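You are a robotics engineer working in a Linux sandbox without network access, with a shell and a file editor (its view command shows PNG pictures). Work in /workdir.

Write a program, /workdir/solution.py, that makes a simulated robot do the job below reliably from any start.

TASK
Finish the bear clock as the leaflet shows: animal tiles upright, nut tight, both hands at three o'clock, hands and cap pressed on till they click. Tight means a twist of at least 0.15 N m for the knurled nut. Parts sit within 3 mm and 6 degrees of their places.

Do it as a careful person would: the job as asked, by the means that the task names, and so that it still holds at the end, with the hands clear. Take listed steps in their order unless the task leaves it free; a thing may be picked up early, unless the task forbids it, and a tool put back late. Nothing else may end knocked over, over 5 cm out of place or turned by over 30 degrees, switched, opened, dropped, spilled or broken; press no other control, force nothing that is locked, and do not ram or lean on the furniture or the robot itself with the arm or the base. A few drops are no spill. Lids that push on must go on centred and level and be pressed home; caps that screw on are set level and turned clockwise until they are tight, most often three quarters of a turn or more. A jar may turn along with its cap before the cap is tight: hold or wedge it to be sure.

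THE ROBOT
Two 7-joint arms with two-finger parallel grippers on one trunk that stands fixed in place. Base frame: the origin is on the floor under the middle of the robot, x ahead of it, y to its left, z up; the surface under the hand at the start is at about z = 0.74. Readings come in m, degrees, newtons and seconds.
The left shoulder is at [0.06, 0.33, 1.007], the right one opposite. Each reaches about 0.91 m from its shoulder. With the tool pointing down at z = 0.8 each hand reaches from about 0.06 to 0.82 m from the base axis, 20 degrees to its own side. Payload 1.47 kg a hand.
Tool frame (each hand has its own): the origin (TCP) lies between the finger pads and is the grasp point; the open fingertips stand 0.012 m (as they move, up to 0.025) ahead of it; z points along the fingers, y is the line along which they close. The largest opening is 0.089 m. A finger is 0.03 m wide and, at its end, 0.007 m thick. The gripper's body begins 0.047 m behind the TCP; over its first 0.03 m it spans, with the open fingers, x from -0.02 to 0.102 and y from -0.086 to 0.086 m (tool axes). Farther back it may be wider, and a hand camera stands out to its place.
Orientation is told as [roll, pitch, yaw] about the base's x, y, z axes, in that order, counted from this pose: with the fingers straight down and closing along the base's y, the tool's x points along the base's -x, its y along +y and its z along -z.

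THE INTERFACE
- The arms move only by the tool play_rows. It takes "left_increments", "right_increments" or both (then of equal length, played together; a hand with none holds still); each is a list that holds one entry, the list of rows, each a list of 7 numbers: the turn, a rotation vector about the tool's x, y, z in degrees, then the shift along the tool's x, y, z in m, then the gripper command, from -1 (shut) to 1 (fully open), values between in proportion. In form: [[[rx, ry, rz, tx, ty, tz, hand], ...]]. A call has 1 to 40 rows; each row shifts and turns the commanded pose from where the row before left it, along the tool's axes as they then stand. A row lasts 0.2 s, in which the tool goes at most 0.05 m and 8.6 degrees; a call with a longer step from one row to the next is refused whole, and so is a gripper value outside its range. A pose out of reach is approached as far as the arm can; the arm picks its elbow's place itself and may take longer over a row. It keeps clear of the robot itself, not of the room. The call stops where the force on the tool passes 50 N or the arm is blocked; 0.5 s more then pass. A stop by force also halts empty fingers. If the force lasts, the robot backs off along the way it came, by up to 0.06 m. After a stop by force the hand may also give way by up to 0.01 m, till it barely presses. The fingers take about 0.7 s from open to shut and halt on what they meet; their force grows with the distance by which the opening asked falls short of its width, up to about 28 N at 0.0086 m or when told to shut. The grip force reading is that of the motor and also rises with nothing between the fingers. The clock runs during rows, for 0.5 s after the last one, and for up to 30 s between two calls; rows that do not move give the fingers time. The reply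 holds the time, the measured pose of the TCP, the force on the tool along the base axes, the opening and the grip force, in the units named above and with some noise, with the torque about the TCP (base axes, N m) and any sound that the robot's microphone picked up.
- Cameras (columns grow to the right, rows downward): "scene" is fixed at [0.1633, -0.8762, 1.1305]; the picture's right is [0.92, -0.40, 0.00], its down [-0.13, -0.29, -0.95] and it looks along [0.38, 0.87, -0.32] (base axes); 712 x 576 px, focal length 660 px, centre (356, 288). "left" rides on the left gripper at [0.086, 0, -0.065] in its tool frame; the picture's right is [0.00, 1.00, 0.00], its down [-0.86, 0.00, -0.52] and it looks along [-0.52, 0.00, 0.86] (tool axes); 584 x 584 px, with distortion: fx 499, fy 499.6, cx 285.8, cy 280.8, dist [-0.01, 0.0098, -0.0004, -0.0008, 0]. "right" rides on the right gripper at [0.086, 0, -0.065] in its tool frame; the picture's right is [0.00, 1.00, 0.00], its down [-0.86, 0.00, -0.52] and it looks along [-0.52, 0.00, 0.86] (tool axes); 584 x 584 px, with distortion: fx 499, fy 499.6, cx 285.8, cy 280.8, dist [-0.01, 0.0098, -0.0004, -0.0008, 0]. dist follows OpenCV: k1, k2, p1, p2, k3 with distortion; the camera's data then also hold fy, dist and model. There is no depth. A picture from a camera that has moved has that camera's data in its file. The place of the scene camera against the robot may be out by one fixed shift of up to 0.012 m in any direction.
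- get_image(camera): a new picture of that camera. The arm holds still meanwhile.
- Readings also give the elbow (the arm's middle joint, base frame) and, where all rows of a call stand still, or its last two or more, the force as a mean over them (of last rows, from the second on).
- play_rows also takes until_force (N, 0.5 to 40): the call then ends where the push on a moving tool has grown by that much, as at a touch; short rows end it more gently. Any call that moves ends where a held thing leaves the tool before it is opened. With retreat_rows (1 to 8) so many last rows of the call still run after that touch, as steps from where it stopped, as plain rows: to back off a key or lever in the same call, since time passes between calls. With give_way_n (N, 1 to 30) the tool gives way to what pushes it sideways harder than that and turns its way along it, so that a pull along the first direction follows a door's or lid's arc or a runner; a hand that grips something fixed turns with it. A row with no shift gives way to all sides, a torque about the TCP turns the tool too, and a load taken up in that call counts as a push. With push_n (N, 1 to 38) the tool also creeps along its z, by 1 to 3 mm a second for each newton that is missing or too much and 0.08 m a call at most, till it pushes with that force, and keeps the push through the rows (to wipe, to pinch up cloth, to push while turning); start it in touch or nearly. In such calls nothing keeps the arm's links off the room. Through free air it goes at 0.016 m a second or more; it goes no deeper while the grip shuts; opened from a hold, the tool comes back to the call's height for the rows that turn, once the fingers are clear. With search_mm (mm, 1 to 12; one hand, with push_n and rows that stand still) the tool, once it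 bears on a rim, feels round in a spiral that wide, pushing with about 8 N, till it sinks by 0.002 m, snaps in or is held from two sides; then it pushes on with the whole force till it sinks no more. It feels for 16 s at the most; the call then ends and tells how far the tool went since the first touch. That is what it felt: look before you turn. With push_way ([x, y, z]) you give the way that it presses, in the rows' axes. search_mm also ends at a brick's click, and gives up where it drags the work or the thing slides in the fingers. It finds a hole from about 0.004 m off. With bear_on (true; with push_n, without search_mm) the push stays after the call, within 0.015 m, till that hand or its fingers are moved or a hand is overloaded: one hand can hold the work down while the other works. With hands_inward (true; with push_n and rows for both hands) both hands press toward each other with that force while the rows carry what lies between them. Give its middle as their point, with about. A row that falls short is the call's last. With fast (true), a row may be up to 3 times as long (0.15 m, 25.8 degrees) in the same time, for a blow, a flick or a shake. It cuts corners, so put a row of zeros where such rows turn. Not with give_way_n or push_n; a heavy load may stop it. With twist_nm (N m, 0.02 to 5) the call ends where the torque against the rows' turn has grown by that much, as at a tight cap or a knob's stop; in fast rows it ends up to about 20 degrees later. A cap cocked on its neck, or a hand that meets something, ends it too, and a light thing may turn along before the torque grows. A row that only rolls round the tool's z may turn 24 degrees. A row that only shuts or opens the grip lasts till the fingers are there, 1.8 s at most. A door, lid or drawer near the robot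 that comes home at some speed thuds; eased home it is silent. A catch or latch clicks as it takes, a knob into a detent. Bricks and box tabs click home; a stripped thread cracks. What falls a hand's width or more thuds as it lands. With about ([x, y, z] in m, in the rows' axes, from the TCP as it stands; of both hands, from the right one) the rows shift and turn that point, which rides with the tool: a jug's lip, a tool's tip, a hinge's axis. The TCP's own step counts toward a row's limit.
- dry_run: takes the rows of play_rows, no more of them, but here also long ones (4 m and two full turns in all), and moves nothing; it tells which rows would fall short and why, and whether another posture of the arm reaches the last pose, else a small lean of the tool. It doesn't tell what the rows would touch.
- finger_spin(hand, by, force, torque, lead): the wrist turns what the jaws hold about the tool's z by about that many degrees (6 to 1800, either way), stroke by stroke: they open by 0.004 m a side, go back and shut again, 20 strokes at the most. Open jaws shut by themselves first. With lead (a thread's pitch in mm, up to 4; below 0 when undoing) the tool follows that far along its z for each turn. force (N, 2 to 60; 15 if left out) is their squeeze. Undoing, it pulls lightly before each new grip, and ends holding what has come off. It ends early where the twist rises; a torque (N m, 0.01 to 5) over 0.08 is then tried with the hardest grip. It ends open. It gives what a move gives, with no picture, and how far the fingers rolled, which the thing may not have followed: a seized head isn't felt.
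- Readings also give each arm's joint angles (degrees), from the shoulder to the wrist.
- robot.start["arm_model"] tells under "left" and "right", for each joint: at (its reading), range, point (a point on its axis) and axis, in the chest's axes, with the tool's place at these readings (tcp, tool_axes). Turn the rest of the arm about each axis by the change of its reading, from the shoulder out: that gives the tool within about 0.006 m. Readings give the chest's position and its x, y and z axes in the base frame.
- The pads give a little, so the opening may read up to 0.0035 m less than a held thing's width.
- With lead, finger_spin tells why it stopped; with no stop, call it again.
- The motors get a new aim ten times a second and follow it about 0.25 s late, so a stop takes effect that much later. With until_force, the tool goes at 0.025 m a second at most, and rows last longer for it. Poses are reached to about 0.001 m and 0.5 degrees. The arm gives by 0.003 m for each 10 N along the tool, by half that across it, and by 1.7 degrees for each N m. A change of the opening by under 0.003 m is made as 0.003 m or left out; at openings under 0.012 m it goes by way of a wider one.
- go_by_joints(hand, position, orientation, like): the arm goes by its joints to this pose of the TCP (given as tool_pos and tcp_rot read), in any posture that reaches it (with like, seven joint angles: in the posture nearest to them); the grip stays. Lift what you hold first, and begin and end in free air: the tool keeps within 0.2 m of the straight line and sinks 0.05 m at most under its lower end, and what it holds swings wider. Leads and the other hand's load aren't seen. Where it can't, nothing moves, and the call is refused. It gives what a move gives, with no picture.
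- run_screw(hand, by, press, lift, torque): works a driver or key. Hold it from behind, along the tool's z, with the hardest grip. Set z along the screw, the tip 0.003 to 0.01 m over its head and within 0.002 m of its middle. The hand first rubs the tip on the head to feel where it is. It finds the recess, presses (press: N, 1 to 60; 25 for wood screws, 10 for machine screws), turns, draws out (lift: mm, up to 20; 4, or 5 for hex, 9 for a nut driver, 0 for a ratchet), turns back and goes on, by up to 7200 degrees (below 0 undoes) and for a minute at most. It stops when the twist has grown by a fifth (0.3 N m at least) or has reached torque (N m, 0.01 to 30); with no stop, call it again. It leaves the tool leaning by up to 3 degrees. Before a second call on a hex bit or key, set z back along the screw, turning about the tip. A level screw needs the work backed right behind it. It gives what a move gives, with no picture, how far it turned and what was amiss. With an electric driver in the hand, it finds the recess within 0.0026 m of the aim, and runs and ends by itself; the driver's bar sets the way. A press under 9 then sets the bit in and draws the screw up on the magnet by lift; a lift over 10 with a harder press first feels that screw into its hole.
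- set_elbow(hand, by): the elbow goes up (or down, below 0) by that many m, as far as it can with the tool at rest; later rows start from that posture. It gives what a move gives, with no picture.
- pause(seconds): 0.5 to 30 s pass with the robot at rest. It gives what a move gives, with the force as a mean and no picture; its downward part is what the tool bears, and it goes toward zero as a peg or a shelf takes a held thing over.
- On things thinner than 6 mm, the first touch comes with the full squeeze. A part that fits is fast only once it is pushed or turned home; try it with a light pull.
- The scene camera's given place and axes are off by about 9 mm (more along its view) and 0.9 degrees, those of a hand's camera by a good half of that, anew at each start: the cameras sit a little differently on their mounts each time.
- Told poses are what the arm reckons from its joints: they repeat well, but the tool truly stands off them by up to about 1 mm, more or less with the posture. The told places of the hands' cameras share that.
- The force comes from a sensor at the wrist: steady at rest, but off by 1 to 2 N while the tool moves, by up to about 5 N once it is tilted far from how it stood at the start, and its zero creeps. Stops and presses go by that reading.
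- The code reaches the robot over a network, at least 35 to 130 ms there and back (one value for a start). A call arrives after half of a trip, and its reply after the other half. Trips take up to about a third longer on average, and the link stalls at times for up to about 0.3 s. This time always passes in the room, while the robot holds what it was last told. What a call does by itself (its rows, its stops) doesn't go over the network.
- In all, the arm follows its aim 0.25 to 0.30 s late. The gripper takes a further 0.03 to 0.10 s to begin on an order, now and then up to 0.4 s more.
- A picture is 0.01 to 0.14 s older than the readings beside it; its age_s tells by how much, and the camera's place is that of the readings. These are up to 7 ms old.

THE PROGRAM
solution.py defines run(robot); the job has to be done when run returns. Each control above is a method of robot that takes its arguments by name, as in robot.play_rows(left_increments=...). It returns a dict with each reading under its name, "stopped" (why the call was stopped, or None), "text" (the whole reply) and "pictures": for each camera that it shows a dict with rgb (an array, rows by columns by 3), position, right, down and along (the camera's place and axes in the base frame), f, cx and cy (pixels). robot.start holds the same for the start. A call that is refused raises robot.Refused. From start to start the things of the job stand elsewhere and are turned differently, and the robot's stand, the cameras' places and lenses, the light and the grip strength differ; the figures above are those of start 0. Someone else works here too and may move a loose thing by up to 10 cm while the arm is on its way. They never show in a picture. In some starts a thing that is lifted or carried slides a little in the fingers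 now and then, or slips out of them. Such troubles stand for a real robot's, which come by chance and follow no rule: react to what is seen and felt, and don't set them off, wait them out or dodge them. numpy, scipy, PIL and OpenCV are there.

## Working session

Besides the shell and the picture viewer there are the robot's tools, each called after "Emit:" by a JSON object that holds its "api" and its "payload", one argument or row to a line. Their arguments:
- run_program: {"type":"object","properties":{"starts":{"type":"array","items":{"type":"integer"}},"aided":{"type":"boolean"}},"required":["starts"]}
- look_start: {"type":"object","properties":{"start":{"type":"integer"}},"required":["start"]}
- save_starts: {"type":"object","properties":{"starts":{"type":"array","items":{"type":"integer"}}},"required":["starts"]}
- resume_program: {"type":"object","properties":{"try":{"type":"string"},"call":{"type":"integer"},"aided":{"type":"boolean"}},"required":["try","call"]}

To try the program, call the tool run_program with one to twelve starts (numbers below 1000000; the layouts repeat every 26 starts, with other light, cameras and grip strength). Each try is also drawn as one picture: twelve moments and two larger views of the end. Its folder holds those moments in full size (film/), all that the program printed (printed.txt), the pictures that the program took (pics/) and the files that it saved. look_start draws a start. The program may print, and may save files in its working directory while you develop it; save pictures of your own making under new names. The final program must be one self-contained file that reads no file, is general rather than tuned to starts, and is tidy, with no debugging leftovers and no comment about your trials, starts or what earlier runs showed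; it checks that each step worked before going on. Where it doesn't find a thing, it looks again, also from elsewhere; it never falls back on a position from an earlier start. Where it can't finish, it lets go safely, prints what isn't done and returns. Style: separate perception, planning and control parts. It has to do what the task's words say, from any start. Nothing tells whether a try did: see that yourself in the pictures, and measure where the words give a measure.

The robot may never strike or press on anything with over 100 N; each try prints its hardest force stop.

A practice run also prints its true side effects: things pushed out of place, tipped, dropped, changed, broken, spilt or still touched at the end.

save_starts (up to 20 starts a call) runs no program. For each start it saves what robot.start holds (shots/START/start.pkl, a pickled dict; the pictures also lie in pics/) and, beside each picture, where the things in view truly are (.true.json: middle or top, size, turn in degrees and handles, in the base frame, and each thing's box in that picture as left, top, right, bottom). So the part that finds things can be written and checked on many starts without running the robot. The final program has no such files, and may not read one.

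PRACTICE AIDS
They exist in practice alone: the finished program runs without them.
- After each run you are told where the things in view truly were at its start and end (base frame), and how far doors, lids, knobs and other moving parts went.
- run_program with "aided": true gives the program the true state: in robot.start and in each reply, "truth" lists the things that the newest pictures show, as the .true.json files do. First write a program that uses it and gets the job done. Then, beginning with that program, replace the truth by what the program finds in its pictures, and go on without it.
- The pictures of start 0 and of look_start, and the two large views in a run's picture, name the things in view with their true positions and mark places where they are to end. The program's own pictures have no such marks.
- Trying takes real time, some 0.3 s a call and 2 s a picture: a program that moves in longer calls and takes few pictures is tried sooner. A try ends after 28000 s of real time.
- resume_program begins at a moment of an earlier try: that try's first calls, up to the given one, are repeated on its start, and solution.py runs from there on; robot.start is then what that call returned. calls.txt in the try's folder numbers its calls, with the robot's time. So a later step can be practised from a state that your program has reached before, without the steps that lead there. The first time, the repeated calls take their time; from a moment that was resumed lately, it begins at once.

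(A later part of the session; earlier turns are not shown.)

```bash
cd /workdir; cat dev/src/50_task.py
```

```text
# ======================================================================================
# Control: the job
# ======================================================================================

TIGHT_TWIST = 0.25                               # N m; the task asks for 0.15
THREAD_PITCH = 1.25                              # mm
ATTEMPTS = 10                                    # grasps for one step
ROUNDS = 2                                       # times through the steps that are left
PRESS_FORCES = (18, 26, 32, 38)

# How far above its seat a part may come to rest before it is screwed or pressed home.
SLACK = {"tile": 0.0025, "rosette": 0.003, "nut": 0.008, "hand": 0.004, "cap": 0.003}


class Job:
    def __init__(self, robot):
        self.link = Link(robot)
        self.arms = [Arm(self.link, name) for name in ("left", "right")]
        self.scene = Scene(flat_pose(0.64, 0, TABLE_Z + CLOCK_HEIGHT, 0))
        self.at_work = None                      # the arm that is away from its place of rest
        self.last_seen = {}                      # where to look first for each kind of part
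        self.awry = []                           # steps whose part has clicked on but is not seen to sit well

    # ---- Getting about ----------------------------------------------------------------

    def travel(self, arm, goal, load=()):
        if self.at_work not in (None, arm):
            self.travel(self.at_work, self.at_work.rest)
        self.at_work = arm
        obstacles = [*self.scene.obstacles(), arm.keep_out]
        route = plan_route(arm.chain, arm.aim, goal, max(arm.opening, arm.jaw), obstacles, load)
        if route is None:
            raise Trouble(f"there is no clear way for the {arm.name} arm")
        for posture in route:
            arm.swing(posture)

    def view_of(self, arm, target, distance, heading=0, tilt=28):
        """A picture of the target, or None where the arm cannot get to a place to look from."""
        pose = plan_viewpoint(arm.chain, [*self.scene.obstacles(), arm.keep_out], target, distance, heading, tilt)
        if pose is None:
            return None
        try:
            arm.set_jaw(FULL_OPENING)
            self.travel(arm, pose)
        except Trouble as trouble:
            print(f"A view is left out: {trouble}")
            return None
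        return arm.look()

    # ---- Finding things ---------------------------------------------------------------

    def calibrate_camera(self, arm):
        """Find the clock and how this arm's camera sits, from views all round. Returns these views."""
        views, shots = [], []
        for distance, heading, tilt in 2 * ((0.42, 0, 28), (0.30, 115, 5), (0.28, 0, 10), (0.30, -115, 5),
                                            (0.36, -50, 20), (0.36, 50, 20), (0.45, 0, 10)):
            view = self.view_of(arm, self.scene.clock[:3, 3], distance, heading, tilt)
            rough = spot_clock(view) if view else None
            clock = None if rough is None else fit_clock(view, rough, [], rough=True)
            if clock is None:
                continue
            views.append(view)
            shots.append((view.told, inverse(view.pose) @ clock))
            self.scene.clock = flat_pose(*clock[:2, 3], TABLE_Z + CLOCK_HEIGHT, yaw_of(clock))
            if len(shots) >= 4:
                mount, clock, error = calibrate(shots)
                if error < 0.0025:                                       # the arm's own errors stay below this
                    arm.mount, self.scene.clock, self.scene.middle = mount, clock, clock[:2, 3]
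                    for view in views:
                        view.pose = view.told @ mount
                    return views
                del shots[0]
        raise Trouble(f"the {arm.name} camera did not find the clock")

    def survey(self, arm):
        """Views over the arm's side of the table."""
        side = np.sign(arm.rest[1, 3])
        spots = self.scene.middle + [(-0.17, 0.16 * side), (0.14, 0.32 * side), (-0.10, 0.38 * side)]
        views = [self.view_of(arm, at_height(spot, TABLE_Z), 0.36) for spot in spots]
        return [view for view in views if view]

    def prepare(self):
        of_clock, of_table = [], []
        for arm in self.arms:
            arm.go_to_rest()
        for arm in self.arms[::-1]:
            of_clock += self.calibrate_camera(arm)
            of_table += self.survey(arm)
        self.scene.leaflet = find_leaflet(of_clock + of_table, self.scene.clock)
        for view in of_table:
            self.scene.note_parts(view)

    def review_clock(self):
        """Look at the whole clock, which may have been moved."""
        for distance, heading in ((0.30, 0), (0.42, 0), (0.36, 60), (0.36, -60)):
            view = self.view_of(self.at_work, self.scene.clock[:3, 3], distance, heading, 15)
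            if view and any(self.scene.note_clock(view, guess) is not None for guess in (None, spot_clock(view))):
                return view
        raise Trouble("the clock cannot be found")

    def search(self, kind):
        """Look for a missing part: first where one was last, then on the clock and over the whole table."""
        scene = self.scene
        last = self.last_seen.get(kind, scene.middle - (0.2, 0))
        near = [(spot, 0.24, heading) for spot in (last, scene.clock[:2, 3]) for heading in (0, 80, -80)]
        sweep = scene.middle + list(product((-0.27, -0.05, 0.2), (-0.42, -0.21, 0, 0.21, 0.45)))
        far = [(spot, 0.34, 0) for spot in sorted(sweep, key=lambda spot: np.linalg.norm(spot - last))]
        for spot, distance, heading in [*near[:3], *far[:4], *near[3:], *far[4:]]:
            if scene.lacking(kind) <= 0:
                return
            arm = self.at_work if abs(spot[1]) < 0.15 else self.arms[int(spot[1] < 0)]
            view = self.view_of(arm, at_height(spot, scene.surface_at(spot)), distance, heading, 15)
            if view:
                scene.note_parts(view)
                self.inspect(arm, scene.suspect(view, kind, spot))

    def inspect(self, arm, suspect):
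        """Tell how a suspected part lies, from close views on three sides."""
        if suspect:
            views = [self.view_of(arm, middle_of(suspect), 0.2, heading, 15) for heading in (-70, 0, 70)]
            self.scene.note_stray([view for view in views if view], suspect)

    # ---- Handling a part --------------------------------------------------------------

    def pick(self, plan):
        """Close the fingers on a loose part, after a last look at it from above."""
        arm, kind, scene = plan.arm, plan.part.kind, self.scene
        self.last_seen[kind] = plan.part.pose[:2, 3]
        opening = jaw_opening(kind, plan.grasp)
        arm.set_jaw(opening)
        self.travel(arm, shifted(plan.part.pose @ plan.grasp, z=HOVER))
        pose = scene.claim(arm.look(), plan.part)
        grasp = pose @ plan.grasp
        scene.tried.append(grasp)
        arm.glide(shifted(grasp, z=0.018))
        if arm.lower(grasp, 5, stride=0.005) > 0.002:
            raise Trouble("the fingers did not get down to it")
        arm.set_jaw(0)
        if not kind.width - 0.0035 < arm.opening < opening - JAW_PLAY + 0.002:
            raise Trouble(f"the fingers closed to {arm.opening / MM:.0f} mm")
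        scene.tried.pop()
        arm.load = Sighting(kind, centred_between_pads(kind, inverse(arm.pose) @ pose, arm.opening), 1.0)

    def carry(self, arm, goal):
        """Bring the held part to a pose."""
        kind, held, _ = arm.load
        goal, load = goal @ inverse(held), load_points(kind, held)
        way = plan_carry(arm.chain, arm.aim, goal, arm.opening, [*self.scene.obstacles(), arm.keep_out], load)
        if way:
            arm.follow(way)
        else:
            arm.rise(0.06)
            self.travel(arm, goal, load)

    def check_load(self, arm):
        """A picture, from which the part's place in the fingers is brought up to date."""
        view = arm.look()
        part = fit_held(view, arm.load.kind, arm.load.pose)
        if part.quality < 0.4:
            raise Trouble("it is not seen in the fingers")
        arm.load = part
        return view

    def let_go(self, arm):
        arm.load = None
        arm.set_jaw(min(arm.opening + JAW_PLAY, FULL_OPENING))
        arm.rise(HOVER)

    def put_down(self, arm, target):
        """Lay the held part on the table."""
        kind = arm.load.kind
        self.last_seen[kind] = target[:2, 3]
        self.carry(arm, shifted(target, z=0.02))
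        with suppress(Trouble):
            self.check_load(arm)
        arm.lower(shifted(target, z=-0.002) @ inverse(arm.load.pose), 3)
        self.let_go(arm)

    def free_hand(self):
        """After a trouble: lay down what is still held, and take the open fingers clear."""
        arm = self.at_work
        if arm.load and arm.opening > 0.005:
            part = arm.pose @ arm.load.pose
            spot = free_spot(self.scene, arm.load.kind, (self.scene.clock[0, 3] - 0.2, part[1, 3]))
            target = frame(spot, part[:3, :3]) if has_fallen_over(part) else flat_pose(*spot, yaw_of(part))
            with suppress(Trouble):
                return self.put_down(arm, resting(arm.load.kind, target, TABLE_Z))
        if arm.load:
            self.last_seen[arm.load.kind] = arm.pose[:2, 3]
        self.let_go(arm)

    # ---- Putting a part in its place --------------------------------------------------

    def sink(self, arm, kind, goal):
        """Lower the held part, feeling its way where it bears on a step of the spindle. Tells whether it is down."""
        arm.lower(shifted(goal, z=-0.001), 4)
        for _ in range(0 if kind.shape == "tile" else 3):
            if arm.pose[2, 3] - goal[2, 3] > SLACK[kind.shape]:
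                arm.push(6, search_mm=2)
        return arm.pose[2, 3] - goal[2, 3] <= SLACK[kind.shape]

    def insert(self, arm, seat):
        """Bring the held part into its seat, which is given in the clock's frame."""
        kind, grasped, _ = arm.load
        if self.scene.is_threaded(kind, arm.pose @ grasped):
            goal = self.scene.clock @ seat @ inverse(grasped)
            arm.glide(shifted(goal, z=arm.pose[2, 3] - goal[2, 3]))
            self.sink(arm, kind, goal)
            return
        entry = (0 if kind.shape == "tile" else SPINDLE_HEIGHT) - seat[2, 3]
        hover = entry + (0.014 if kind.shape == "tile" else 0.009)
        self.carry(arm, shifted(self.scene.clock @ seat, z=hover))
        for offset in ((0, 0), (0, 0), *circle(0.001, 6)):
            view = self.check_load(arm)
            held = arm.load.pose
            slide = inverse(grasped) @ held
            if np.linalg.norm(slide[:3, 3]) > 0.0025 or lean_of(slide) > 6 or kind.blade and abs(yaw_of(slide)) > 15:
                raise Trouble("it has slid in the fingers")
            if self.scene.note_clock(view, blockers=part_boxes(kind, view.tool @ held)) is None:
                raise Trouble("the clock is not where it was")
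            goal = shifted(self.scene.clock @ seat @ inverse(held), *offset)
            arm.glide(shifted(goal, z=entry + 0.003))
            if self.sink(arm, kind, goal):
                return
            arm.rise(goal[2, 3] + hover - arm.aim[2, 3])
        raise Trouble("it does not go into its place")

    def tighten(self, arm, height):
        """Screw the nut down. Between bouts the tool goes back to `height`, where the fingertips are on the knurl."""
        for _ in range(6):
            tight = arm.spin(1800, TIGHT_TWIST, THREAD_PITCH)
            if arm.opening < NUT.width:
                raise Trouble("the fingers have come off it")
            if tight:
                return
            if abs(arm.pose[2, 3] - height) > MM:
                arm.glide(shifted(arm.aim, z=height - arm.pose[2, 3]))
        raise Trouble("it does not get tight")

    def confirm(self, arm, kind, seat, degrees=5):
        """Make sure that a part sits in its seat, looking from elsewhere if the first picture leaves a doubt."""
        self.last_seen[kind] = (self.scene.clock @ seat)[:2, 3]
        if self.scene.is_seated(arm.look(), kind, seat, degrees):
            return
        for heading in (0, 70):
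            view = self.view_of(arm, (self.scene.clock @ seat)[:3, 3], 0.2, heading, 15)
            if view and self.scene.is_seated(view, kind, seat, degrees):
                return
        raise Trouble("it does not sit in its place")

    def press_home(self, arm, kind, seat, tool):
        """Press a hand or the cap on with the fingertips. `tool` is the pose in which the fingers set it on."""
        top = shifted(tool, z=kind.height - GRIP_HEIGHT[kind.shape])
        if gap_between(arm.aim, top) > 0.005:
            self.travel(arm, shifted(top, z=0.03))
        arm.set_jaw(2 * kind.hole + 0.004 if kind.hole else 0.0)         # the spindle stays free between the fingertips
        arm.glide(shifted(top, z=0.014))
        arm.lower(shifted(top, z=-0.004), 3)
        if kind.blade and self.scene.has_turned(arm.look(), kind, seat):
            raise Trouble("it has turned on the spindle")
        for force in PRESS_FORCES:
            arm.push(force)
            if self.link.clicked:
                break
        arm.set_jaw(kind.width + JAW_PLAY)
        arm.glide(shifted(top, z=0.03))
        if not self.link.clicked:
            raise Trouble("it does not click")

    def seat(self, arm, kind, target):
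        """Put the held part in its place and make it fast."""
        seat = inverse(self.scene.clock) @ target
        self.insert(arm, seat)
        tool, home, arm.load = arm.pose, target @ inverse(arm.load.pose), None
        self.last_seen[kind] = target[:2, 3]
        if kind is NUT:
            self.tighten(arm, home[2, 3] + 0.003)
        if kind is CAP:
            arm.push(PRESS_FORCES[0])
        self.let_go(arm)
        if kind.clicks and not self.link.clicked:
            self.confirm(arm, kind, seat, degrees=2.5)                   # once it has clicked it cannot be turned
            self.press_home(arm, kind, seat, tool)
        self.confirm(arm, kind, seat)

    # ---- The leaflet's steps ----------------------------------------------------------

    def carry_out(self, step):
        """Do one step; after a trouble, find the part again and go on from where it lies."""
        self.link.clicked = False
        for _ in range(ATTEMPTS):
            try:
                self.search(step.kind)
                plan, seats = plan_step(self.arms, self.scene, step)
                if plan is None:
                    return
                self.pick(plan)
                if seats:
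                    self.seat(plan.arm, step.kind, plan.target)
                    self.scene.done.append(step)
                    return
                self.put_down(plan.arm, plan.target)
            except Trouble as trouble:
                print(f"{step.kind.name}: {trouble}")
                with suppress(Trouble):
                    self.free_hand()
                self.review_clock()
                if step.kind.clicks and self.link.clicked:               # it is fast and must not be forced
                    self.scene.done.append(step)
                    self.awry.append(step)
                    return

    def check_tiles(self):
        """A last look at the whole clock. A tile that has left its pocket counts as not done."""
        view = self.review_clock()
        for step in [step for step in self.scene.done if step.kind.shape == "tile"]:
            try:
                if not self.scene.shows_face(view, step):
                    self.confirm(self.at_work, step.kind, step.seat)
            except Trouble as trouble:
                print(f"{step.kind.name}: {trouble}")
                self.scene.done = [other for other in self.scene.done if other is not step]

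    def run(self):
        self.prepare()
        for _ in range(ROUNDS):
            for step in self.left_undone():
                spindle_waits = any(earlier.kind.shape != "tile" for earlier in self.left_undone(before=step))
                if step.kind.shape == "tile" or not spindle_waits:
                    self.carry_out(step)
            self.check_tiles()
            if not self.left_undone():
                break
        self.travel(self.at_work, self.at_work.rest)

    def left_undone(self, before=None):
        steps = takewhile(lambda step: step is not before, LEAFLET_STEPS)
        return [step for step in steps if not any(step is other for other in self.scene.done)]


def run(robot):
    job = Job(robot)
    try:
        job.run()
    except Trouble as trouble:
        print("Stopped:", trouble)
        if job.at_work:
            with suppress(Trouble):
                job.free_hand()
    undone = job.awry + job.left_undone()
    print("Not done: " + ", ".join(step.kind.name for step in undone) if undone else "The clock is finished.")
```

```bash
cd /workdir; cat dev/src/20_perception.py
```

```text
# ======================================================================================
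# Perception
# ======================================================================================

Sighting = namedtuple("Sighting", "kind pose quality")
Matches = namedtuple("Matches", "points normals pixels weights")


class View:
    """One picture of a hand camera, with the camera's pose and what blocks its sight."""

    def __init__(self, picture, mount, tool, opening):
        self.rgb = np.asarray(picture["rgb"], np.float32)
        self.told = camera_pose(picture)
        self.pose = self.told @ mount
        self.tool = tool
        self.fingers = finger_boxes(tool, opening)
        self.focal = np.array([picture["f"], picture.get("fy", picture["f"])], float)
        self.centre = np.array([picture["cx"], picture["cy"]], float)
        self.distortion = np.array(picture.get("dist", np.zeros(5)), float)

    @property
    def eye(self):
        return self.pose[:3, 3]

    def project(self, points):
        local = (points - self.eye) @ self.pose[:3, :3]
        depth = np.maximum(local[..., 2], 1e-3)
        x, y = np.clip(local[..., 0] / depth, -2, 2), np.clip(local[..., 1] / depth, -2, 2)
        k1, k2, p1, p2, k3 = self.distortion
        r2 = np.minimum(x * x + y * y, 1.5)
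        radial = 1 + r2 * (k1 + r2 * (k2 + r2 * k3))
        return self.centre + self.focal * np.stack([x * radial + 2 * p1 * x * y + p2 * (r2 + 2 * x * x),
                                                    y * radial + 2 * p2 * x * y + p1 * (r2 + 2 * y * y)], -1)

    def sees(self, points, blockers=(), border=4):
        pixels = self.project(points)
        inside = ((pixels > border) & (pixels < np.array(self.rgb.shape[1::-1]) - 1 - border)).all(-1)
        return inside & ~hidden_by([*self.fingers, *blockers], self.eye, points)

    def colours_at(self, points):
        return sample(self.rgb, self.project(points))

    def pixels_per_metre(self, point):
        return self.focal[0] / max((point - self.eye) @ self.pose[:3, 2], 0.02)

    def trace(self, contour, pose):
        """Pixels of a contour and its outward normals in the picture."""
        pixels = self.project(apply(pose, contour.points))
        along = unit(self.project(apply(pose, contour.points + 1e-4 * contour.tangents)) - pixels)
        return pixels, np.stack([-along[:, 1], along[:, 0]], 1)


def camera_pose(picture):
    axes = np.array([picture["right"], picture["down"], picture["along"]], float).T
    return frame(picture["position"], Rotation.from_matrix(axes).as_matrix())


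def sample(image, pixels):
    """Interpolated values of an image at an array of pixels."""
    shape = pixels.shape[:-1]
    flat = pixels.reshape(-1, 2).astype(np.float32)
    count = len(flat)
    flat = np.concatenate([flat, np.zeros((-count % 512 + 512, 2), np.float32)]).reshape(-1, 512, 2)
    values = cv2.remap(image, flat, None, cv2.INTER_LINEAR, borderMode=cv2.BORDER_REPLICATE)
    return values.reshape(-1, *image.shape[2:])[:count].reshape(*shape, *image.shape[2:])


def log_colour(rgb):
    return np.log(np.asarray(rgb, np.float32) + 8)


def chroma(logs):
    return np.stack([logs[..., 0] - logs[..., 1], logs[..., 2] - logs[..., 1]], -1)


# ---- Fitting a model's edges to a picture ---------------------------------------------

def match_edges(view, contour, pose, reach, blockers=()):
    """For each visible contour point, the clearest edge within `reach` pixels along its normal."""
    contour = selected(contour, view.sees(apply(pose, contour.points), blockers))
    pixels, normals = view.trace(contour, pose)
    steps = np.arange(-2 * (int(reach) + 3), 2 * (int(reach) + 3) + 1) / 2
    line = pixels[:, None] + normals[:, None] * steps[:, None]
    aside = (normals[:, ::-1] * (1, -1))[:, None]
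    profile = sum(sample(view.rgb, line + k * aside) for k in (-1, 0, 1)) / 3
    slope = np.linalg.norm(gaussian_filter1d(profile, 1.6, axis=1, order=1), axis=2)
    contrast = slope / (gaussian_filter1d(profile.mean(2), 4, axis=1) + 25)
    peaks = np.zeros_like(slope)
    peaks[:, 1:-1] = (slope[:, 1:-1] >= slope[:, :-2]) & (slope[:, 1:-1] > slope[:, 2:])
    merit = peaks * np.sqrt(contrast) * np.exp(-0.5 * (steps / reach) ** 2) * (np.abs(steps) <= reach + 0.5)
    best = np.clip(merit.argmax(1), 1, len(steps) - 2)
    rows = np.arange(len(best))
    before, top, after = slope[rows, best - 1], slope[rows, best], slope[rows, best + 1]
    offset = steps[best] + 0.25 * (before - after) / np.minimum(before - 2 * top + after, -1e-6)
    weights = np.clip((contrast[rows, best] - 0.008) / 0.025, 0, 1) * (merit[rows, best] > 0)
    return Matches(contour.points, normals, pixels + normals * np.clip(offset, -reach - 1, reach + 1)[:, None], weights)


def align(view, guess, match, spread, reaches, axes=np.eye(4)):
    """The pose near `guess` that best explains the matches, and the share of them that agree with it.

    `spread` tells how far the guess may be off: three shifts (mm) and three turns (degrees), along
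    and about `axes`, which are given in the thing's own frame.
    """
    spread = np.concatenate([MM * np.array(spread[:3]), np.radians(spread[3:])])
    pivot, back, delta = guess @ axes, inverse(axes), np.zeros(6)
    for reach in reaches:
        found = match(pivot @ nudge(delta) @ back, reach)
        if len(found.points) < 12:
            return guess, 0.0

        def misfit(d):
            return ((view.project(apply(pivot @ nudge(d) @ back, found.points)) - found.pixels) * found.normals).sum(1)

        error = misfit(delta)
        slopes = np.stack([(misfit(delta + 1e-5 * axis) - error) / 1e-5 for axis in np.eye(6)], 1)
        for _ in range(5):
            weighted = slopes.T * (found.weights / (1 + (error / (0.5 * reach)) ** 2) ** 2)
            step = -np.linalg.solve(weighted @ slopes + np.diag(spread ** -2), weighted @ error + delta / spread ** 2)
            delta = delta + step
            error = error + slopes @ step
    return pivot @ nudge(delta) @ back, float(np.mean(np.minimum(found.weights, 1) * (np.abs(error) < 1.0)))


# ---- The clock ------------------------------------------------------------------------

def spot_clock(view):
    """Rough pose of the clock from its wooden ring and pale dial, or None. Its 12 is the far numeral."""
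    cell = 0.002
    xy = grid(np.arange(0.25, 1.05, cell), np.arange(-0.45, 0.45, cell))
    points = at_height(xy, TABLE_Z + CLOCK_HEIGHT)
    tint = chroma(log_colour(view.colours_at(points)))
    seen = view.sees(points)
    tint -= np.median(tint[seen & (np.linalg.norm(tint, axis=-1) < 0.25)], 0)
    wood = (((tint[..., 0] > 0.12) & (tint[..., 1] < -0.10)) * 2.0 - 1) * seen
    radius = np.linalg.norm(grid(*[np.arange(-75, 76) * cell] * 2), axis=-1)
    pattern = np.select([radius < DIAL_RADIUS, radius < CLOCK_RADIUS, radius < 0.15], [-1.0, 1.0, -1.0])
    score = cv2.filter2D(wood, -1, pattern / np.abs(pattern).sum(), borderType=cv2.BORDER_CONSTANT)
    if score.max() < 0.5:
        return None
    centre = points[np.unravel_index(score.argmax(), score.shape)]
    poses = [flat_pose(*centre, yaw) for yaw in np.arange(-15, 15, 0.5)]
    ink = at_height((NUMERALS[:, None] + circle(0.0025, 8)).reshape(-1, 2), 0)
    return min(poses, key=lambda pose: log_colour(view.colours_at(apply(pose, ink))).mean())


def match_numerals(view, pose, blockers):
    """The centre of the ink of each numeral that is wholly in sight."""
    patch = grid(*[np.arange(-0.0125, 0.0126, 0.0003)] * 2).reshape(-1, 2)
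    patch = patch[np.linalg.norm(patch, axis=1) < 0.0125]
    rim = np.linalg.norm(patch, axis=1) > 0.0115
    basis = at_height(patch, 1.0)
    points, pixels = [], []
    for centre in at_height(NUMERALS, DIAL_HEIGHT):
        area = apply(pose, centre + at_height(patch, 0))
        if not view.sees(area[rim][::8], blockers, border=1).all():
            continue
        grey = view.colours_at(area).mean(1)
        paper = grey > 0.85 * np.percentile(grey, 70)
        grey = grey / (basis @ np.linalg.lstsq(basis[paper], grey[paper], rcond=None)[0])
        ink = np.clip(0.85 - grey, 0, None)
        if grey[rim].min() > 0.75 and ink.mean() > 0.01:
            points += [centre] * 2
            pixels += [view.project(ink @ area / ink.sum())] * 2
    count = len(points)
    return Matches(np.reshape(points, (-1, 3)), np.tile(np.eye(2), (count // 2, 1)), np.reshape(pixels, (-1, 2)),
                   np.full(count, 12.0))


def clock_contour():
    square = np.array([(1, -1), (1, 1), (-1, 1), (-1, -1)]) * POCKET_HALF
    pockets = [flat_contour(pocket_centre(hour) + square, 0, 24) for hour in range(12)]
    return joined(flat_contour(circle(DIAL_RADIUS, 360), DIAL_HEIGHT, 120), *pockets)


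CLOCK_CONTOUR = clock_contour()


def fit_clock(view, guess, blockers, rough=False):
    """The clock's exact pose in this view, or None. `rough` allows for a poor guess and camera pose."""
    scale = view.pixels_per_metre(guess[:3, 3]) * MM

    def match(pose, reach):
        edges = match_edges(view, CLOCK_CONTOUR, pose, reach, blockers)
        return Matches(*map(np.concatenate, zip(edges, match_numerals(view, pose, blockers))))

    if rough:
        guess, _ = align(view, guess, lambda pose, reach: match_edges(
            view, selected(CLOCK_CONTOUR, slice(120)), pose, reach, blockers),
            (8, 8, 4, 0.3, 0.3, 1), (10 * scale, 5 * scale))
        pose, quality = align(view, guess, match, (4, 4, 5, 1, 1, 2), (4 * scale, 2 * scale, 3, 2, 1.5))
    else:
        pose, quality = align(view, guess, match, (1.5, 1.5, 0.7, 0.1, 0.1, 0.3), (2 * scale, 3, 1.5))
    return pose if quality > (0.45 if rough else 0.68) else None


def calibrate(shots):
    """How the camera sits on its mount, and the clock's pose, from (told camera pose, clock in the camera) pairs."""
    probe = at_height(circle(0.1, 4), 0)

    def unpack(x):
        return nudge(x[:6]), flat_pose(x[6], x[7], x[8], np.degrees(x[9]))

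    def misfit(x):
        mount, clock = unpack(x)
        errors = [apply(told @ mount @ seen, probe) - apply(clock, probe) for told, seen in shots]
        priors = [x[:3] / 0.005, x[3:6] / 0.01, [(x[8] - TABLE_Z - CLOCK_HEIGHT) / 0.0003]]
        return np.concatenate([np.ravel(errors) / 0.0004, *priors])

    first = shots[0][0] @ shots[0][1]
    result = least_squares(misfit, np.r_[np.zeros(6), first[:3, 3], np.radians(yaw_of(first))], x_scale=1e-3)
    return (*unpack(result.x), float(np.abs(result.fun[:-7]).max() * 0.0004))


# ---- The leaflet ----------------------------------------------------------------------

def find_leaflet(views, clock):
    """The leaflet's pose from the line on the table where its bright, warm paper begins, or None."""
    cell, band = 0.002, 3
    ahead, aside = np.arange(0.06, 0.34, cell), np.arange(-0.38, 0.38, cell)
    table = apply(clock, at_height(grid(ahead, aside), -CLOCK_HEIGHT))
    blockers = [Box(clock, (-0.135, -0.135, -CLOCK_HEIGHT), (0.135, 0.135, 0.002))]
    total, count = np.zeros((2, *table.shape[:2]), np.float32)
    for view in views:
        paper = cv2.blur(log_colour(view.colours_at(table)) @ np.float32([1.5, 0.5, -1]), (3, 3))
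        seen = view.sees(table, blockers)
        seen &= np.roll(seen, band, 0) & np.roll(seen, -band, 0)
        total += np.clip((np.roll(paper, -band, 0) - np.roll(paper, band, 0) - 0.08) / 0.2, 0, 1) * seen
        count += seen
    edge = np.where(count > 0, total / np.maximum(count, 1) - 0.4, 0).astype(np.float32)
    lines = np.array(list(product(np.arange(0.12, 0.28, cell), np.arange(-15, 15.1, 0.5))))
    rows = (lines[:, :1] - np.tan(np.radians(lines[:, 1:])) * aside - ahead[0]) / cell
    along = sample(edge, np.stack(np.broadcast_arrays(np.arange(len(aside)), rows), -1))
    scores = cv2.blur(along, (int(2 * LEAFLET_HALF_WIDTH / cell), 1), borderType=cv2.BORDER_CONSTANT)
    line, middle = np.unravel_index(scores.argmax(), scores.shape)
    if scores.max() < 0.15:
        return None
    return clock @ flat_pose(ahead[0] + cell * (rows[line, middle] - 1), aside[middle], -CLOCK_HEIGHT, lines[line, 1])


# ---- The parts ------------------------------------------------------------------------

TABLE_TINT = np.array([-0.04, 0.08], np.float32)
FACE_CELL = 0.00075
FACE_GRID = grid(*[np.arange(-18, 19) * FACE_CELL] * 2)
FACE_MASK = np.linalg.norm(FACE_GRID, axis=-1) < 0.0132


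def middle_of(part):
    return apply(part.pose, (0, 0, part.kind.height / 2))


def overlap(one, other):
    return np.linalg.norm(middle_of(one) - middle_of(other)) < 0.013


def lies_on_table(pose):
    return abs(pose[2, 3] - TABLE_Z) < 0.002 and lean_of(pose) < 4


def resting(kind, pose, level):
    """The pose, raised or lowered until the part touches a level."""
    return shifted(pose, z=level - apply(pose, cloud_of(kind))[:, 2].min())


def has_fallen_over(pose):
    return lean_of(pose) > 45


def nearest_twin(kind, pose, reference):
    """The same resting pose of a symmetric part, told with the turn nearest to the reference's."""
    off = yaw_of(inverse(reference) @ pose)
    return pose @ flat_pose(0, 0, 0, (wrap(off, kind.symmetry) if kind.symmetry else 0) - off)


def toward_eye(view, point, z):
    """The point at height z on the line of sight through a point."""
    return point + (view.eye - point) * (z - point[..., 2:]) / (view.eye[2] - point[..., 2:])


def likeness(tint, kind, least=0.2):
    """From 0 to 1, how well tints (taken against the table's) agree with a kind's colour."""
    own = chroma(log_colour(kind.colour)) - TABLE_TINT
    along = tint @ own / (own @ own)
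    aside = np.abs(tint @ (own[::-1] * (1, -1))) / (own @ own)
    return np.clip((along - least - 1.5 * aside) / 0.25, 0, 1).astype(np.float32)


def normalised(patches):
    """Face patches as unit vectors, without their mean colour and the slope of the light."""
    basis = np.linalg.qr(at_height(FACE_GRID[FACE_MASK], 1.0))[0].astype(np.float32)
    patches = patches - (patches @ basis) @ basis.T
    return unit(patches.reshape(len(patches), -1))


@lru_cache(None)
def face_patterns():
    """Every tile's face at every tenth degree: the labels (kind, yaw) and the normalised patches."""
    labels, patches = [], []
    for kind in TILES:
        canvas = np.full((300, 300, 3), kind.colour, np.float32)
        for mark in kind.marks:
            cv2.fillPoly(canvas, [np.round(mark_outline(mark) * 1e4 + 150).astype(np.int32)], mark[-1])
        canvas = cv2.GaussianBlur(canvas, None, 7)
        for yaw in range(0, int(kind.symmetry), 10):
            labels.append((kind, yaw))
            patches.append(log_colour(sample(canvas, FACE_GRID[FACE_MASK] @ turn("z", yaw)[:2, :2] * 1e4 + 150)).T)
    return labels, normalised(np.array(patches))


def read_face(view, place, reach=8):
    """The tile whose face best matches the picture near a place (the pose of a foot)."""
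    size = FACE_GRID.shape[0]
    xy = grid(*[np.arange(-(size // 2) - reach, size // 2 + reach + 1) * FACE_CELL] * 2)
    blur = max(0.3, 0.5 * FACE_CELL * view.pixels_per_metre(place[:3, 3]))
< truncated lines 317-426 >
...ikeness(chroma(logs - table), kind)
        size = int((0.6 * kind.blade or kind.width) / cell) | 1
        for spot in peaks_of(likeness(tint, kind), size, 0.1 if kind.blade else 0.4):
            if unclaimed(points[spot]):
                middle = toward_eye(view, points[spot], TABLE_Z + (0.003 if kind.blade else kind.height / 2))
                place = frame((*middle[:2], TABLE_Z))
                outline = search_outline(view, mask, kind, place, 0.004 + 0.25 * kind.blade)
                if outline.quality > 0.55:
                    accept(outline)
    return found


# ---- Parts that have been dropped -----------------------------------------------------

def colour_mask(view, kind, table_colour):
    """From 0 to 1, how much each pixel has a kind's colour."""
    logs = log_colour(cv2.GaussianBlur(view.rgb, None, 0.7)) - table_colour
    if kind.colour != WHITE:
        return likeness(chroma(logs), kind, least=0.45)
    tint = cv2.GaussianBlur(chroma(logs), None, 1.5)
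    pale = np.maximum(likeness(tint, kind, least=0.15), np.clip((logs.mean(-1) - 0.1) / 0.2, 0, 1))
    return pale * (np.linalg.norm(tint, axis=-1) < 0.25)


def likely_places(view, mask, kind, places):
    """The few places at which the mask has a patch about as large as the part."""
    def share(*radii):
        return sample(mask, view.project(places[:, None] + at_height(circle(radii * 8, 16), kind.height / 2))).mean(1)

    inner, outer = share(0.002, 0.006), share(kind.radius + 0.008, kind.radius + 0.012)
    return [frame(places[best]) for best in np.argsort(outer - inner)[:4] if inner[best] - outer[best] > 0.15]


def ways_to_lie(view, kind, mask, places):
    """For each way in which a part may lie near one of the places: its spread, and the poses that are worth a try."""
    def clearest(hints, count):
        return sorted((hint for hint in hints if hint.kind is kind), key=lambda hint: -hint.quality)[:count]

    likely = likely_places(view, mask, kind, places)
    if kind.shape == "tile":
        hints = clearest([read_face(view, frame(place)) for place in places], 2)
    else:
        hints = clearest([search_outline(view, mask, kind, place, 0.006 + 0.25 * kind.blade) for place in likely], 2)
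    yield RESTING, [hint.pose for hint in hints]
    rises, leans = (-0.005, 0, 0.006, 0.013, 0.022, 0.033, 0.044), ((0, 0), *circle(np.radians(20), 6))
    yield ASLANT, [swung(hint, toward_eye(view, middle_of(hint), middle_of(hint)[2] + rise), (*lean, 0))
                   for hint, rise, lean in product(hints, rises, leans)]
    for pitch in {"tile": (90, -90, 180), "nut": (90, -90, 180), "cap": (90, -90)}.get(kind.shape, ()):
        lie = resting(kind, frame(rotation=turn("y", pitch)) @ flat_pose(0, 0, -kind.height / 2, kind.flats[0]), 0)
        hints = clearest([search_outline(view, mask, kind, place, 0.009, lie) for place in likely], 1)
        yield TIPPED, [swung(hint, middle_of(hint) + slide * hint.pose[:3, 2], (0, 0, yaw))
                       for hint, slide, yaw in product(hints, MM * np.arange(-4, 5, 2), np.radians((-12, 0, 12)))]


def swung(part, middle, rotation):
    """A part's pose, turned by a rotation vector about its middle and with that middle put elsewhere."""
    return nudge((*middle, *rotation)) @ shifted(part.pose, *-middle_of(part))


def agreed(views, part, spread):
    """A sighting fitted to several views in turn, with the quality that they give it together."""
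    for view in views * 2:
        part = fit_part(view, part.kind, part.pose, spread)
    quality = np.mean([fit_part(view, part.kind, part.pose, (0.3, 0.3, 0.3, 1, 1, 1)).quality for view in views])
    return part._replace(quality=quality - (0.06 if spread is ASLANT else 0))


# ---- A part in the fingers ------------------------------------------------------------

def fit_held(view, kind, held):
    """Where a part is in the fingers, given where it was. Between the pads it can only slide, pitch and spin."""
    across = unit(inverse(held)[:3, 1] * (1, 1, 0))
    axes = frame((0, 0, kind.height / 2), np.array([np.cross(across, (0, 0, 1)), across, (0, 0, 1)]).T)
    spin = {"nut": 4, "hand": 2}.get(kind.shape, 1)
    best = fit_part(view, kind, view.tool @ held, (1.0, 0.6, 0.5, 0.3, 1.5, spin), axes=axes)
    if best.quality < 0.75:
        starts = [view.tool @ shifted(held, x=slide, z=slide) @ axes @ frame(rotation=turn("y", pitch)) @ inverse(axes)
                  for slide in np.arange(-0.0075, 0.008, 0.0015) for pitch in (-16, 0, 16)]
        slid = best_fit(view, kind, starts, (4, 0.6, 4, 0.3, 8, spin), axes=axes)
        slid = fit_part(view, kind, slid.pose, (2, 0.6, 2, 0.3, 3, spin), axes=axes)
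        best = slid if slid.quality > best.quality + 0.25 else best
    return best._replace(pose=inverse(view.tool) @ best.pose)


# ---- What is known of the table -------------------------------------------------------

@dataclass
class Scene:
    clock: np.ndarray
    middle: np.ndarray = None                    # where the clock stood at first; the room is told from there
    leaflet: np.ndarray = None
    loose: list = field(default_factory=list)    # sightings of the parts that lie about
    done: list = field(default_factory=list)     # steps whose part is in its place
    tried: list = field(default_factory=list)    # tool poses of grasps that have failed

    def walls(self):
        x, y = self.clock[:2, 3] if self.middle is None else self.middle
        return [Box(frame(), (x + ROOM_AHEAD, -2, 0), (2, 2, 2)), Box(frame(), (-2, y + ROOM_LEFT, 0), (2, 2, 2)),
                Box(frame(), (-2, -2, 0), (2, y - ROOM_RIGHT, TABLE_Z + 0.08))]

    def leaflet_box(self):
        """The leaflet or, until it is found, all the space in which it may stand."""
        half = LEAFLET_HALF_WIDTH if self.leaflet is not None else 0.31
        foot = self.leaflet if self.leaflet is not None else frame((*self.clock[:2, 3] + (0.14, 0), TABLE_Z))
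        sheet = foot @ frame(rotation=turn("y", np.degrees(np.arctan(LEAFLET_SLOPE))))
        return Box(sheet, (-0.003, -half, 0), (0.2, half, LEAFLET_HEIGHT * np.hypot(1, LEAFLET_SLOPE)))

    def clock_body(self):
        ears = [cylinder(self.clock @ frame((*ear, 0)), EAR_RADIUS, -CLOCK_HEIGHT, 0) for ear in EARS]
        return [cylinder(self.clock, CLOCK_RADIUS, -CLOCK_HEIGHT, 0), *ears]

    def on_clock(self, margin=0.0015):
        parts = [box for step in self.done for box in part_boxes(step.kind, self.clock @ step.seat, margin)]
        return [cylinder(self.clock, 0.003 + margin, 0, SPINDLE_HEIGHT), *parts]

    def obstacles(self, apart_from=None):
        """All that an arm could run into; the table comes first."""
        parts = [box for part in self.loose if part is not apart_from for box in part_boxes(part.kind, part.pose, 0)]
        return [Box(frame(), (-2, -2, 0), (2, 2, TABLE_Z)), *self.walls(), self.leaflet_box(),
                *self.clock_body(), *self.on_clock(0), *parts]

    def surface_at(self, xy):
        """The height of the clock's top where it stands, and the table's elsewhere."""
        return np.where(distance_to(self.clock_body(), at_height(xy, TABLE_Z + 0.01)) < 0, self.clock[2, 3], TABLE_Z)

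    def lacking(self, kind):
        """How many parts of a kind are neither in their places nor known to lie about."""
        needed = sum(step.kind is kind for step in LEAFLET_STEPS)
        return needed - sum(known.kind is kind for known in self.done + self.loose)

    def is_threaded(self, kind, pose):
        """Whether a part at this pose has the spindle in its hole."""
        below_tip = pose[2, 3] < self.clock[2, 3] + SPINDLE_HEIGHT
        return kind.shape != "tile" and below_tip and gap_between(pose, self.clock) < 0.004

    def shows_table(self, view, points):
        leaflet = [] if self.leaflet is None else [self.leaflet_box()]
        solid = [*self.walls(), *leaflet, *self.clock_body()]
        return ((distance_to(solid, points) > 0.003) & ~hidden_by(leaflet, view.eye, points)
                & (distance_to(solid, toward_eye(view, points, self.clock[2, 3])) > 0.002))

    def note_clock(self, view, guess=None, blockers=()):
        """Bring the clock's pose up to date from a picture. Returns its pose as this picture has it, or None."""
        guess, blockers = self.clock if guess is None else guess, [*self.on_clock(), *blockers]

        def level(pose):
            return flat_pose(*pose[:2, 3], self.clock[2, 3], yaw_of(pose))

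        def starts():
            yield from (shifted(guess, *offset) for offset in (*NEARBY, *circle(0.005, 12)))
            rough = fit_clock(view, guess, blockers, rough=True)
            if rough is not None:
                yield level(rough)

        for start in starts():
            clock = fit_clock(view, start, blockers)
            if clock is not None:
                self.clock = level(clock)
                return clock
        return None

    def note_parts(self, view):
        """Bring the list of the parts on the table up to date from a picture. Strays stay as they are listed."""
        x, y = self.middle
        strays = [part for part in self.loose if not lies_on_table(part.pose)]
        found = find_parts(view, (x - ROOM_BEHIND, x + ROOM_AHEAD), (y - ROOM_RIGHT, y + ROOM_LEFT),
                           lambda points: self.shows_table(view, points))
        found = strays + [new for new in found if not any(overlap(new, stray) for stray in strays)]
        for old in self.loose:
            if any(overlap(old, new) for new in found):
                continue
            around = apply(old.pose, at_height(circle(old.kind.radius + 0.004, 12), 0.005))
            in_sight = view.sees(around).all() and self.shows_table(view, around).all()
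            if in_sight and view.pixels_per_metre(around[0]) > 1200:
                old = fit_part(view, old.kind, old.pose, RESTING)
                if old.quality < 0.5:
                    continue
            found.append(old)
        self.loose = found

    def stray_fits(self, view, kind, near, reach):
        """The best fit, with its spread, for each way in which a part may lie within reach of a spot."""
        spots = (near + grid(*[np.arange(-0.14, 0.141, 0.01)] * 2)).reshape(-1, 2)
        places = at_height(spots, self.surface_at(spots))
        places = places[view.sees(places + (0, 0, 0.01), border=25)]
        bare = places[self.shows_table(view, places)]
        known = [(step.kind, self.clock @ step.seat) for step in self.done]
        known += [part[:2] for part in self.loose if part.quality > 0.75]
        alike = [box for other, pose in known if other.colour == kind.colour or pose[2, 3] < TABLE_Z + 0.01
                 for box in part_boxes(other, pose)]
        free = distance_to([*self.walls(), self.leaflet_box(), *alike], places + (0, 0, 0.005)) > 0.006
        places = places[free & (np.abs(places[:, :2] - near).max(1) < reach)]
        if not len(places):
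            return []
        sample_points = bare if len(bare) > 30 else apply(self.clock, at_height(circle(0.045, 40), 0))
        mask = colour_mask(view, kind, np.median(log_colour(view.colours_at(sample_points)), 0))
        fits = [(best_fit(view, kind, guesses, spread, reach=0.002), spread)
                for spread, guesses in ways_to_lie(view, kind, mask, places) if guesses]
        return [(fit, spread) for fit, spread in fits if distance_to(alike, middle_of(fit)[None])[0] > 0.002]

    def suspect(self, view, kind, near):
        """A sighting of a missing part that calls for a closer look, or None."""
        if kind in (NUT, CAP):                                           # one view cannot tell whether these stand
            seen = [part for part in self.loose if part.kind is kind]
            self.loose = [part for part in self.loose if part.kind is not kind]
            if seen:
                return max(seen, key=lambda part: part.quality)
        fits = self.stray_fits(view, kind, near, 0.15) if self.lacking(kind) > 0 else []
        return max((fit for fit, _ in fits if fit.quality > 0.45), key=lambda fit: fit.quality, default=None)

    def note_stray(self, views, suspect):
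        """List a suspected part, lying in the way that fits all the views best."""
        fits = [agreed(views, *fit) for view in views
                for fit in self.stray_fits(view, suspect.kind, middle_of(suspect)[:2], 0.015 + suspect.kind.blade)]
        best = max(fits, key=lambda fit: fit.quality, default=None)
        if best and best.quality > 0.5:
            self.loose = [part for part in self.loose if part.quality > 0.75 or not overlap(part, best)] + [best]

    def claim(self, view, part):
        """Strike a part off the loose ones, and tell its exact pose from a close picture."""
        flat = lies_on_table(part.pose)
        self.loose = [other for other in self.loose if other is not part]
        if flat:
            self.note_parts(view)
        seen = [other for other in self.loose if other.kind is part.kind and gap_between(other.pose, part.pose) < 0.005]
        fit = seen[0] if seen else best_fit(view, part.kind, [shifted(part.pose, *shift) for shift in NEARBY], RESTING)
        pose = nearest_twin(part.kind, fit.pose, part.pose)
        if fit.quality < 0.5 or angle_between(pose, part.pose) > 10:
            raise Trouble("it no longer lies as it did")
        self.loose = [other for other in self.loose if not any(other is same for same in seen)]
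        return flat_pose(*pose[:2, 3], TABLE_Z, yaw_of(pose)) if flat else pose

    def is_seated(self, view, kind, seat, degrees):
        """Whether a picture shows a part in its seat, which is given in the clock's frame."""
        clock = self.note_clock(view, blockers=part_boxes(kind, self.clock @ seat))
        if clock is None:
            return False
        seat = clock @ seat
        part = fit_in_seat(view, kind, seat)
        off = inverse(seat) @ part.pose
        turned = 0 if kind in (NUT, CAP) else abs(yaw_of(off))
        sure = part.quality > (0.65 if kind.blade else 0.5) and share_in_sight(view, part) > 0.75
        return sure and np.linalg.norm(off[:3, 3]) < 0.0025 and turned < degrees and lean_of(off) < 5

    def has_turned(self, view, kind, seat):
        """Whether a picture shows a hand's blade pointing off its way. The fingertips may hide the hub."""
        seat = self.clock @ seat
        part = fit_in_seat(view, kind, seat)
        return part.quality > 0.6 and share_in_sight(view, part) > 0.6 and abs(yaw_of(inverse(seat) @ part.pose)) > 4

    def shows_face(self, view, step):
        """Whether a picture of the whole clock shows a step's tile upright in its pocket."""
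        seat = self.clock @ step.seat
        face = read_face(view, seat)
        turned = abs(wrap(yaw_of(face.pose) - yaw_of(seat), step.kind.symmetry))
        return face.kind is step.kind and face.quality > 0.6 and gap_between(face.pose, seat) < 0.004 and turned < 15
```

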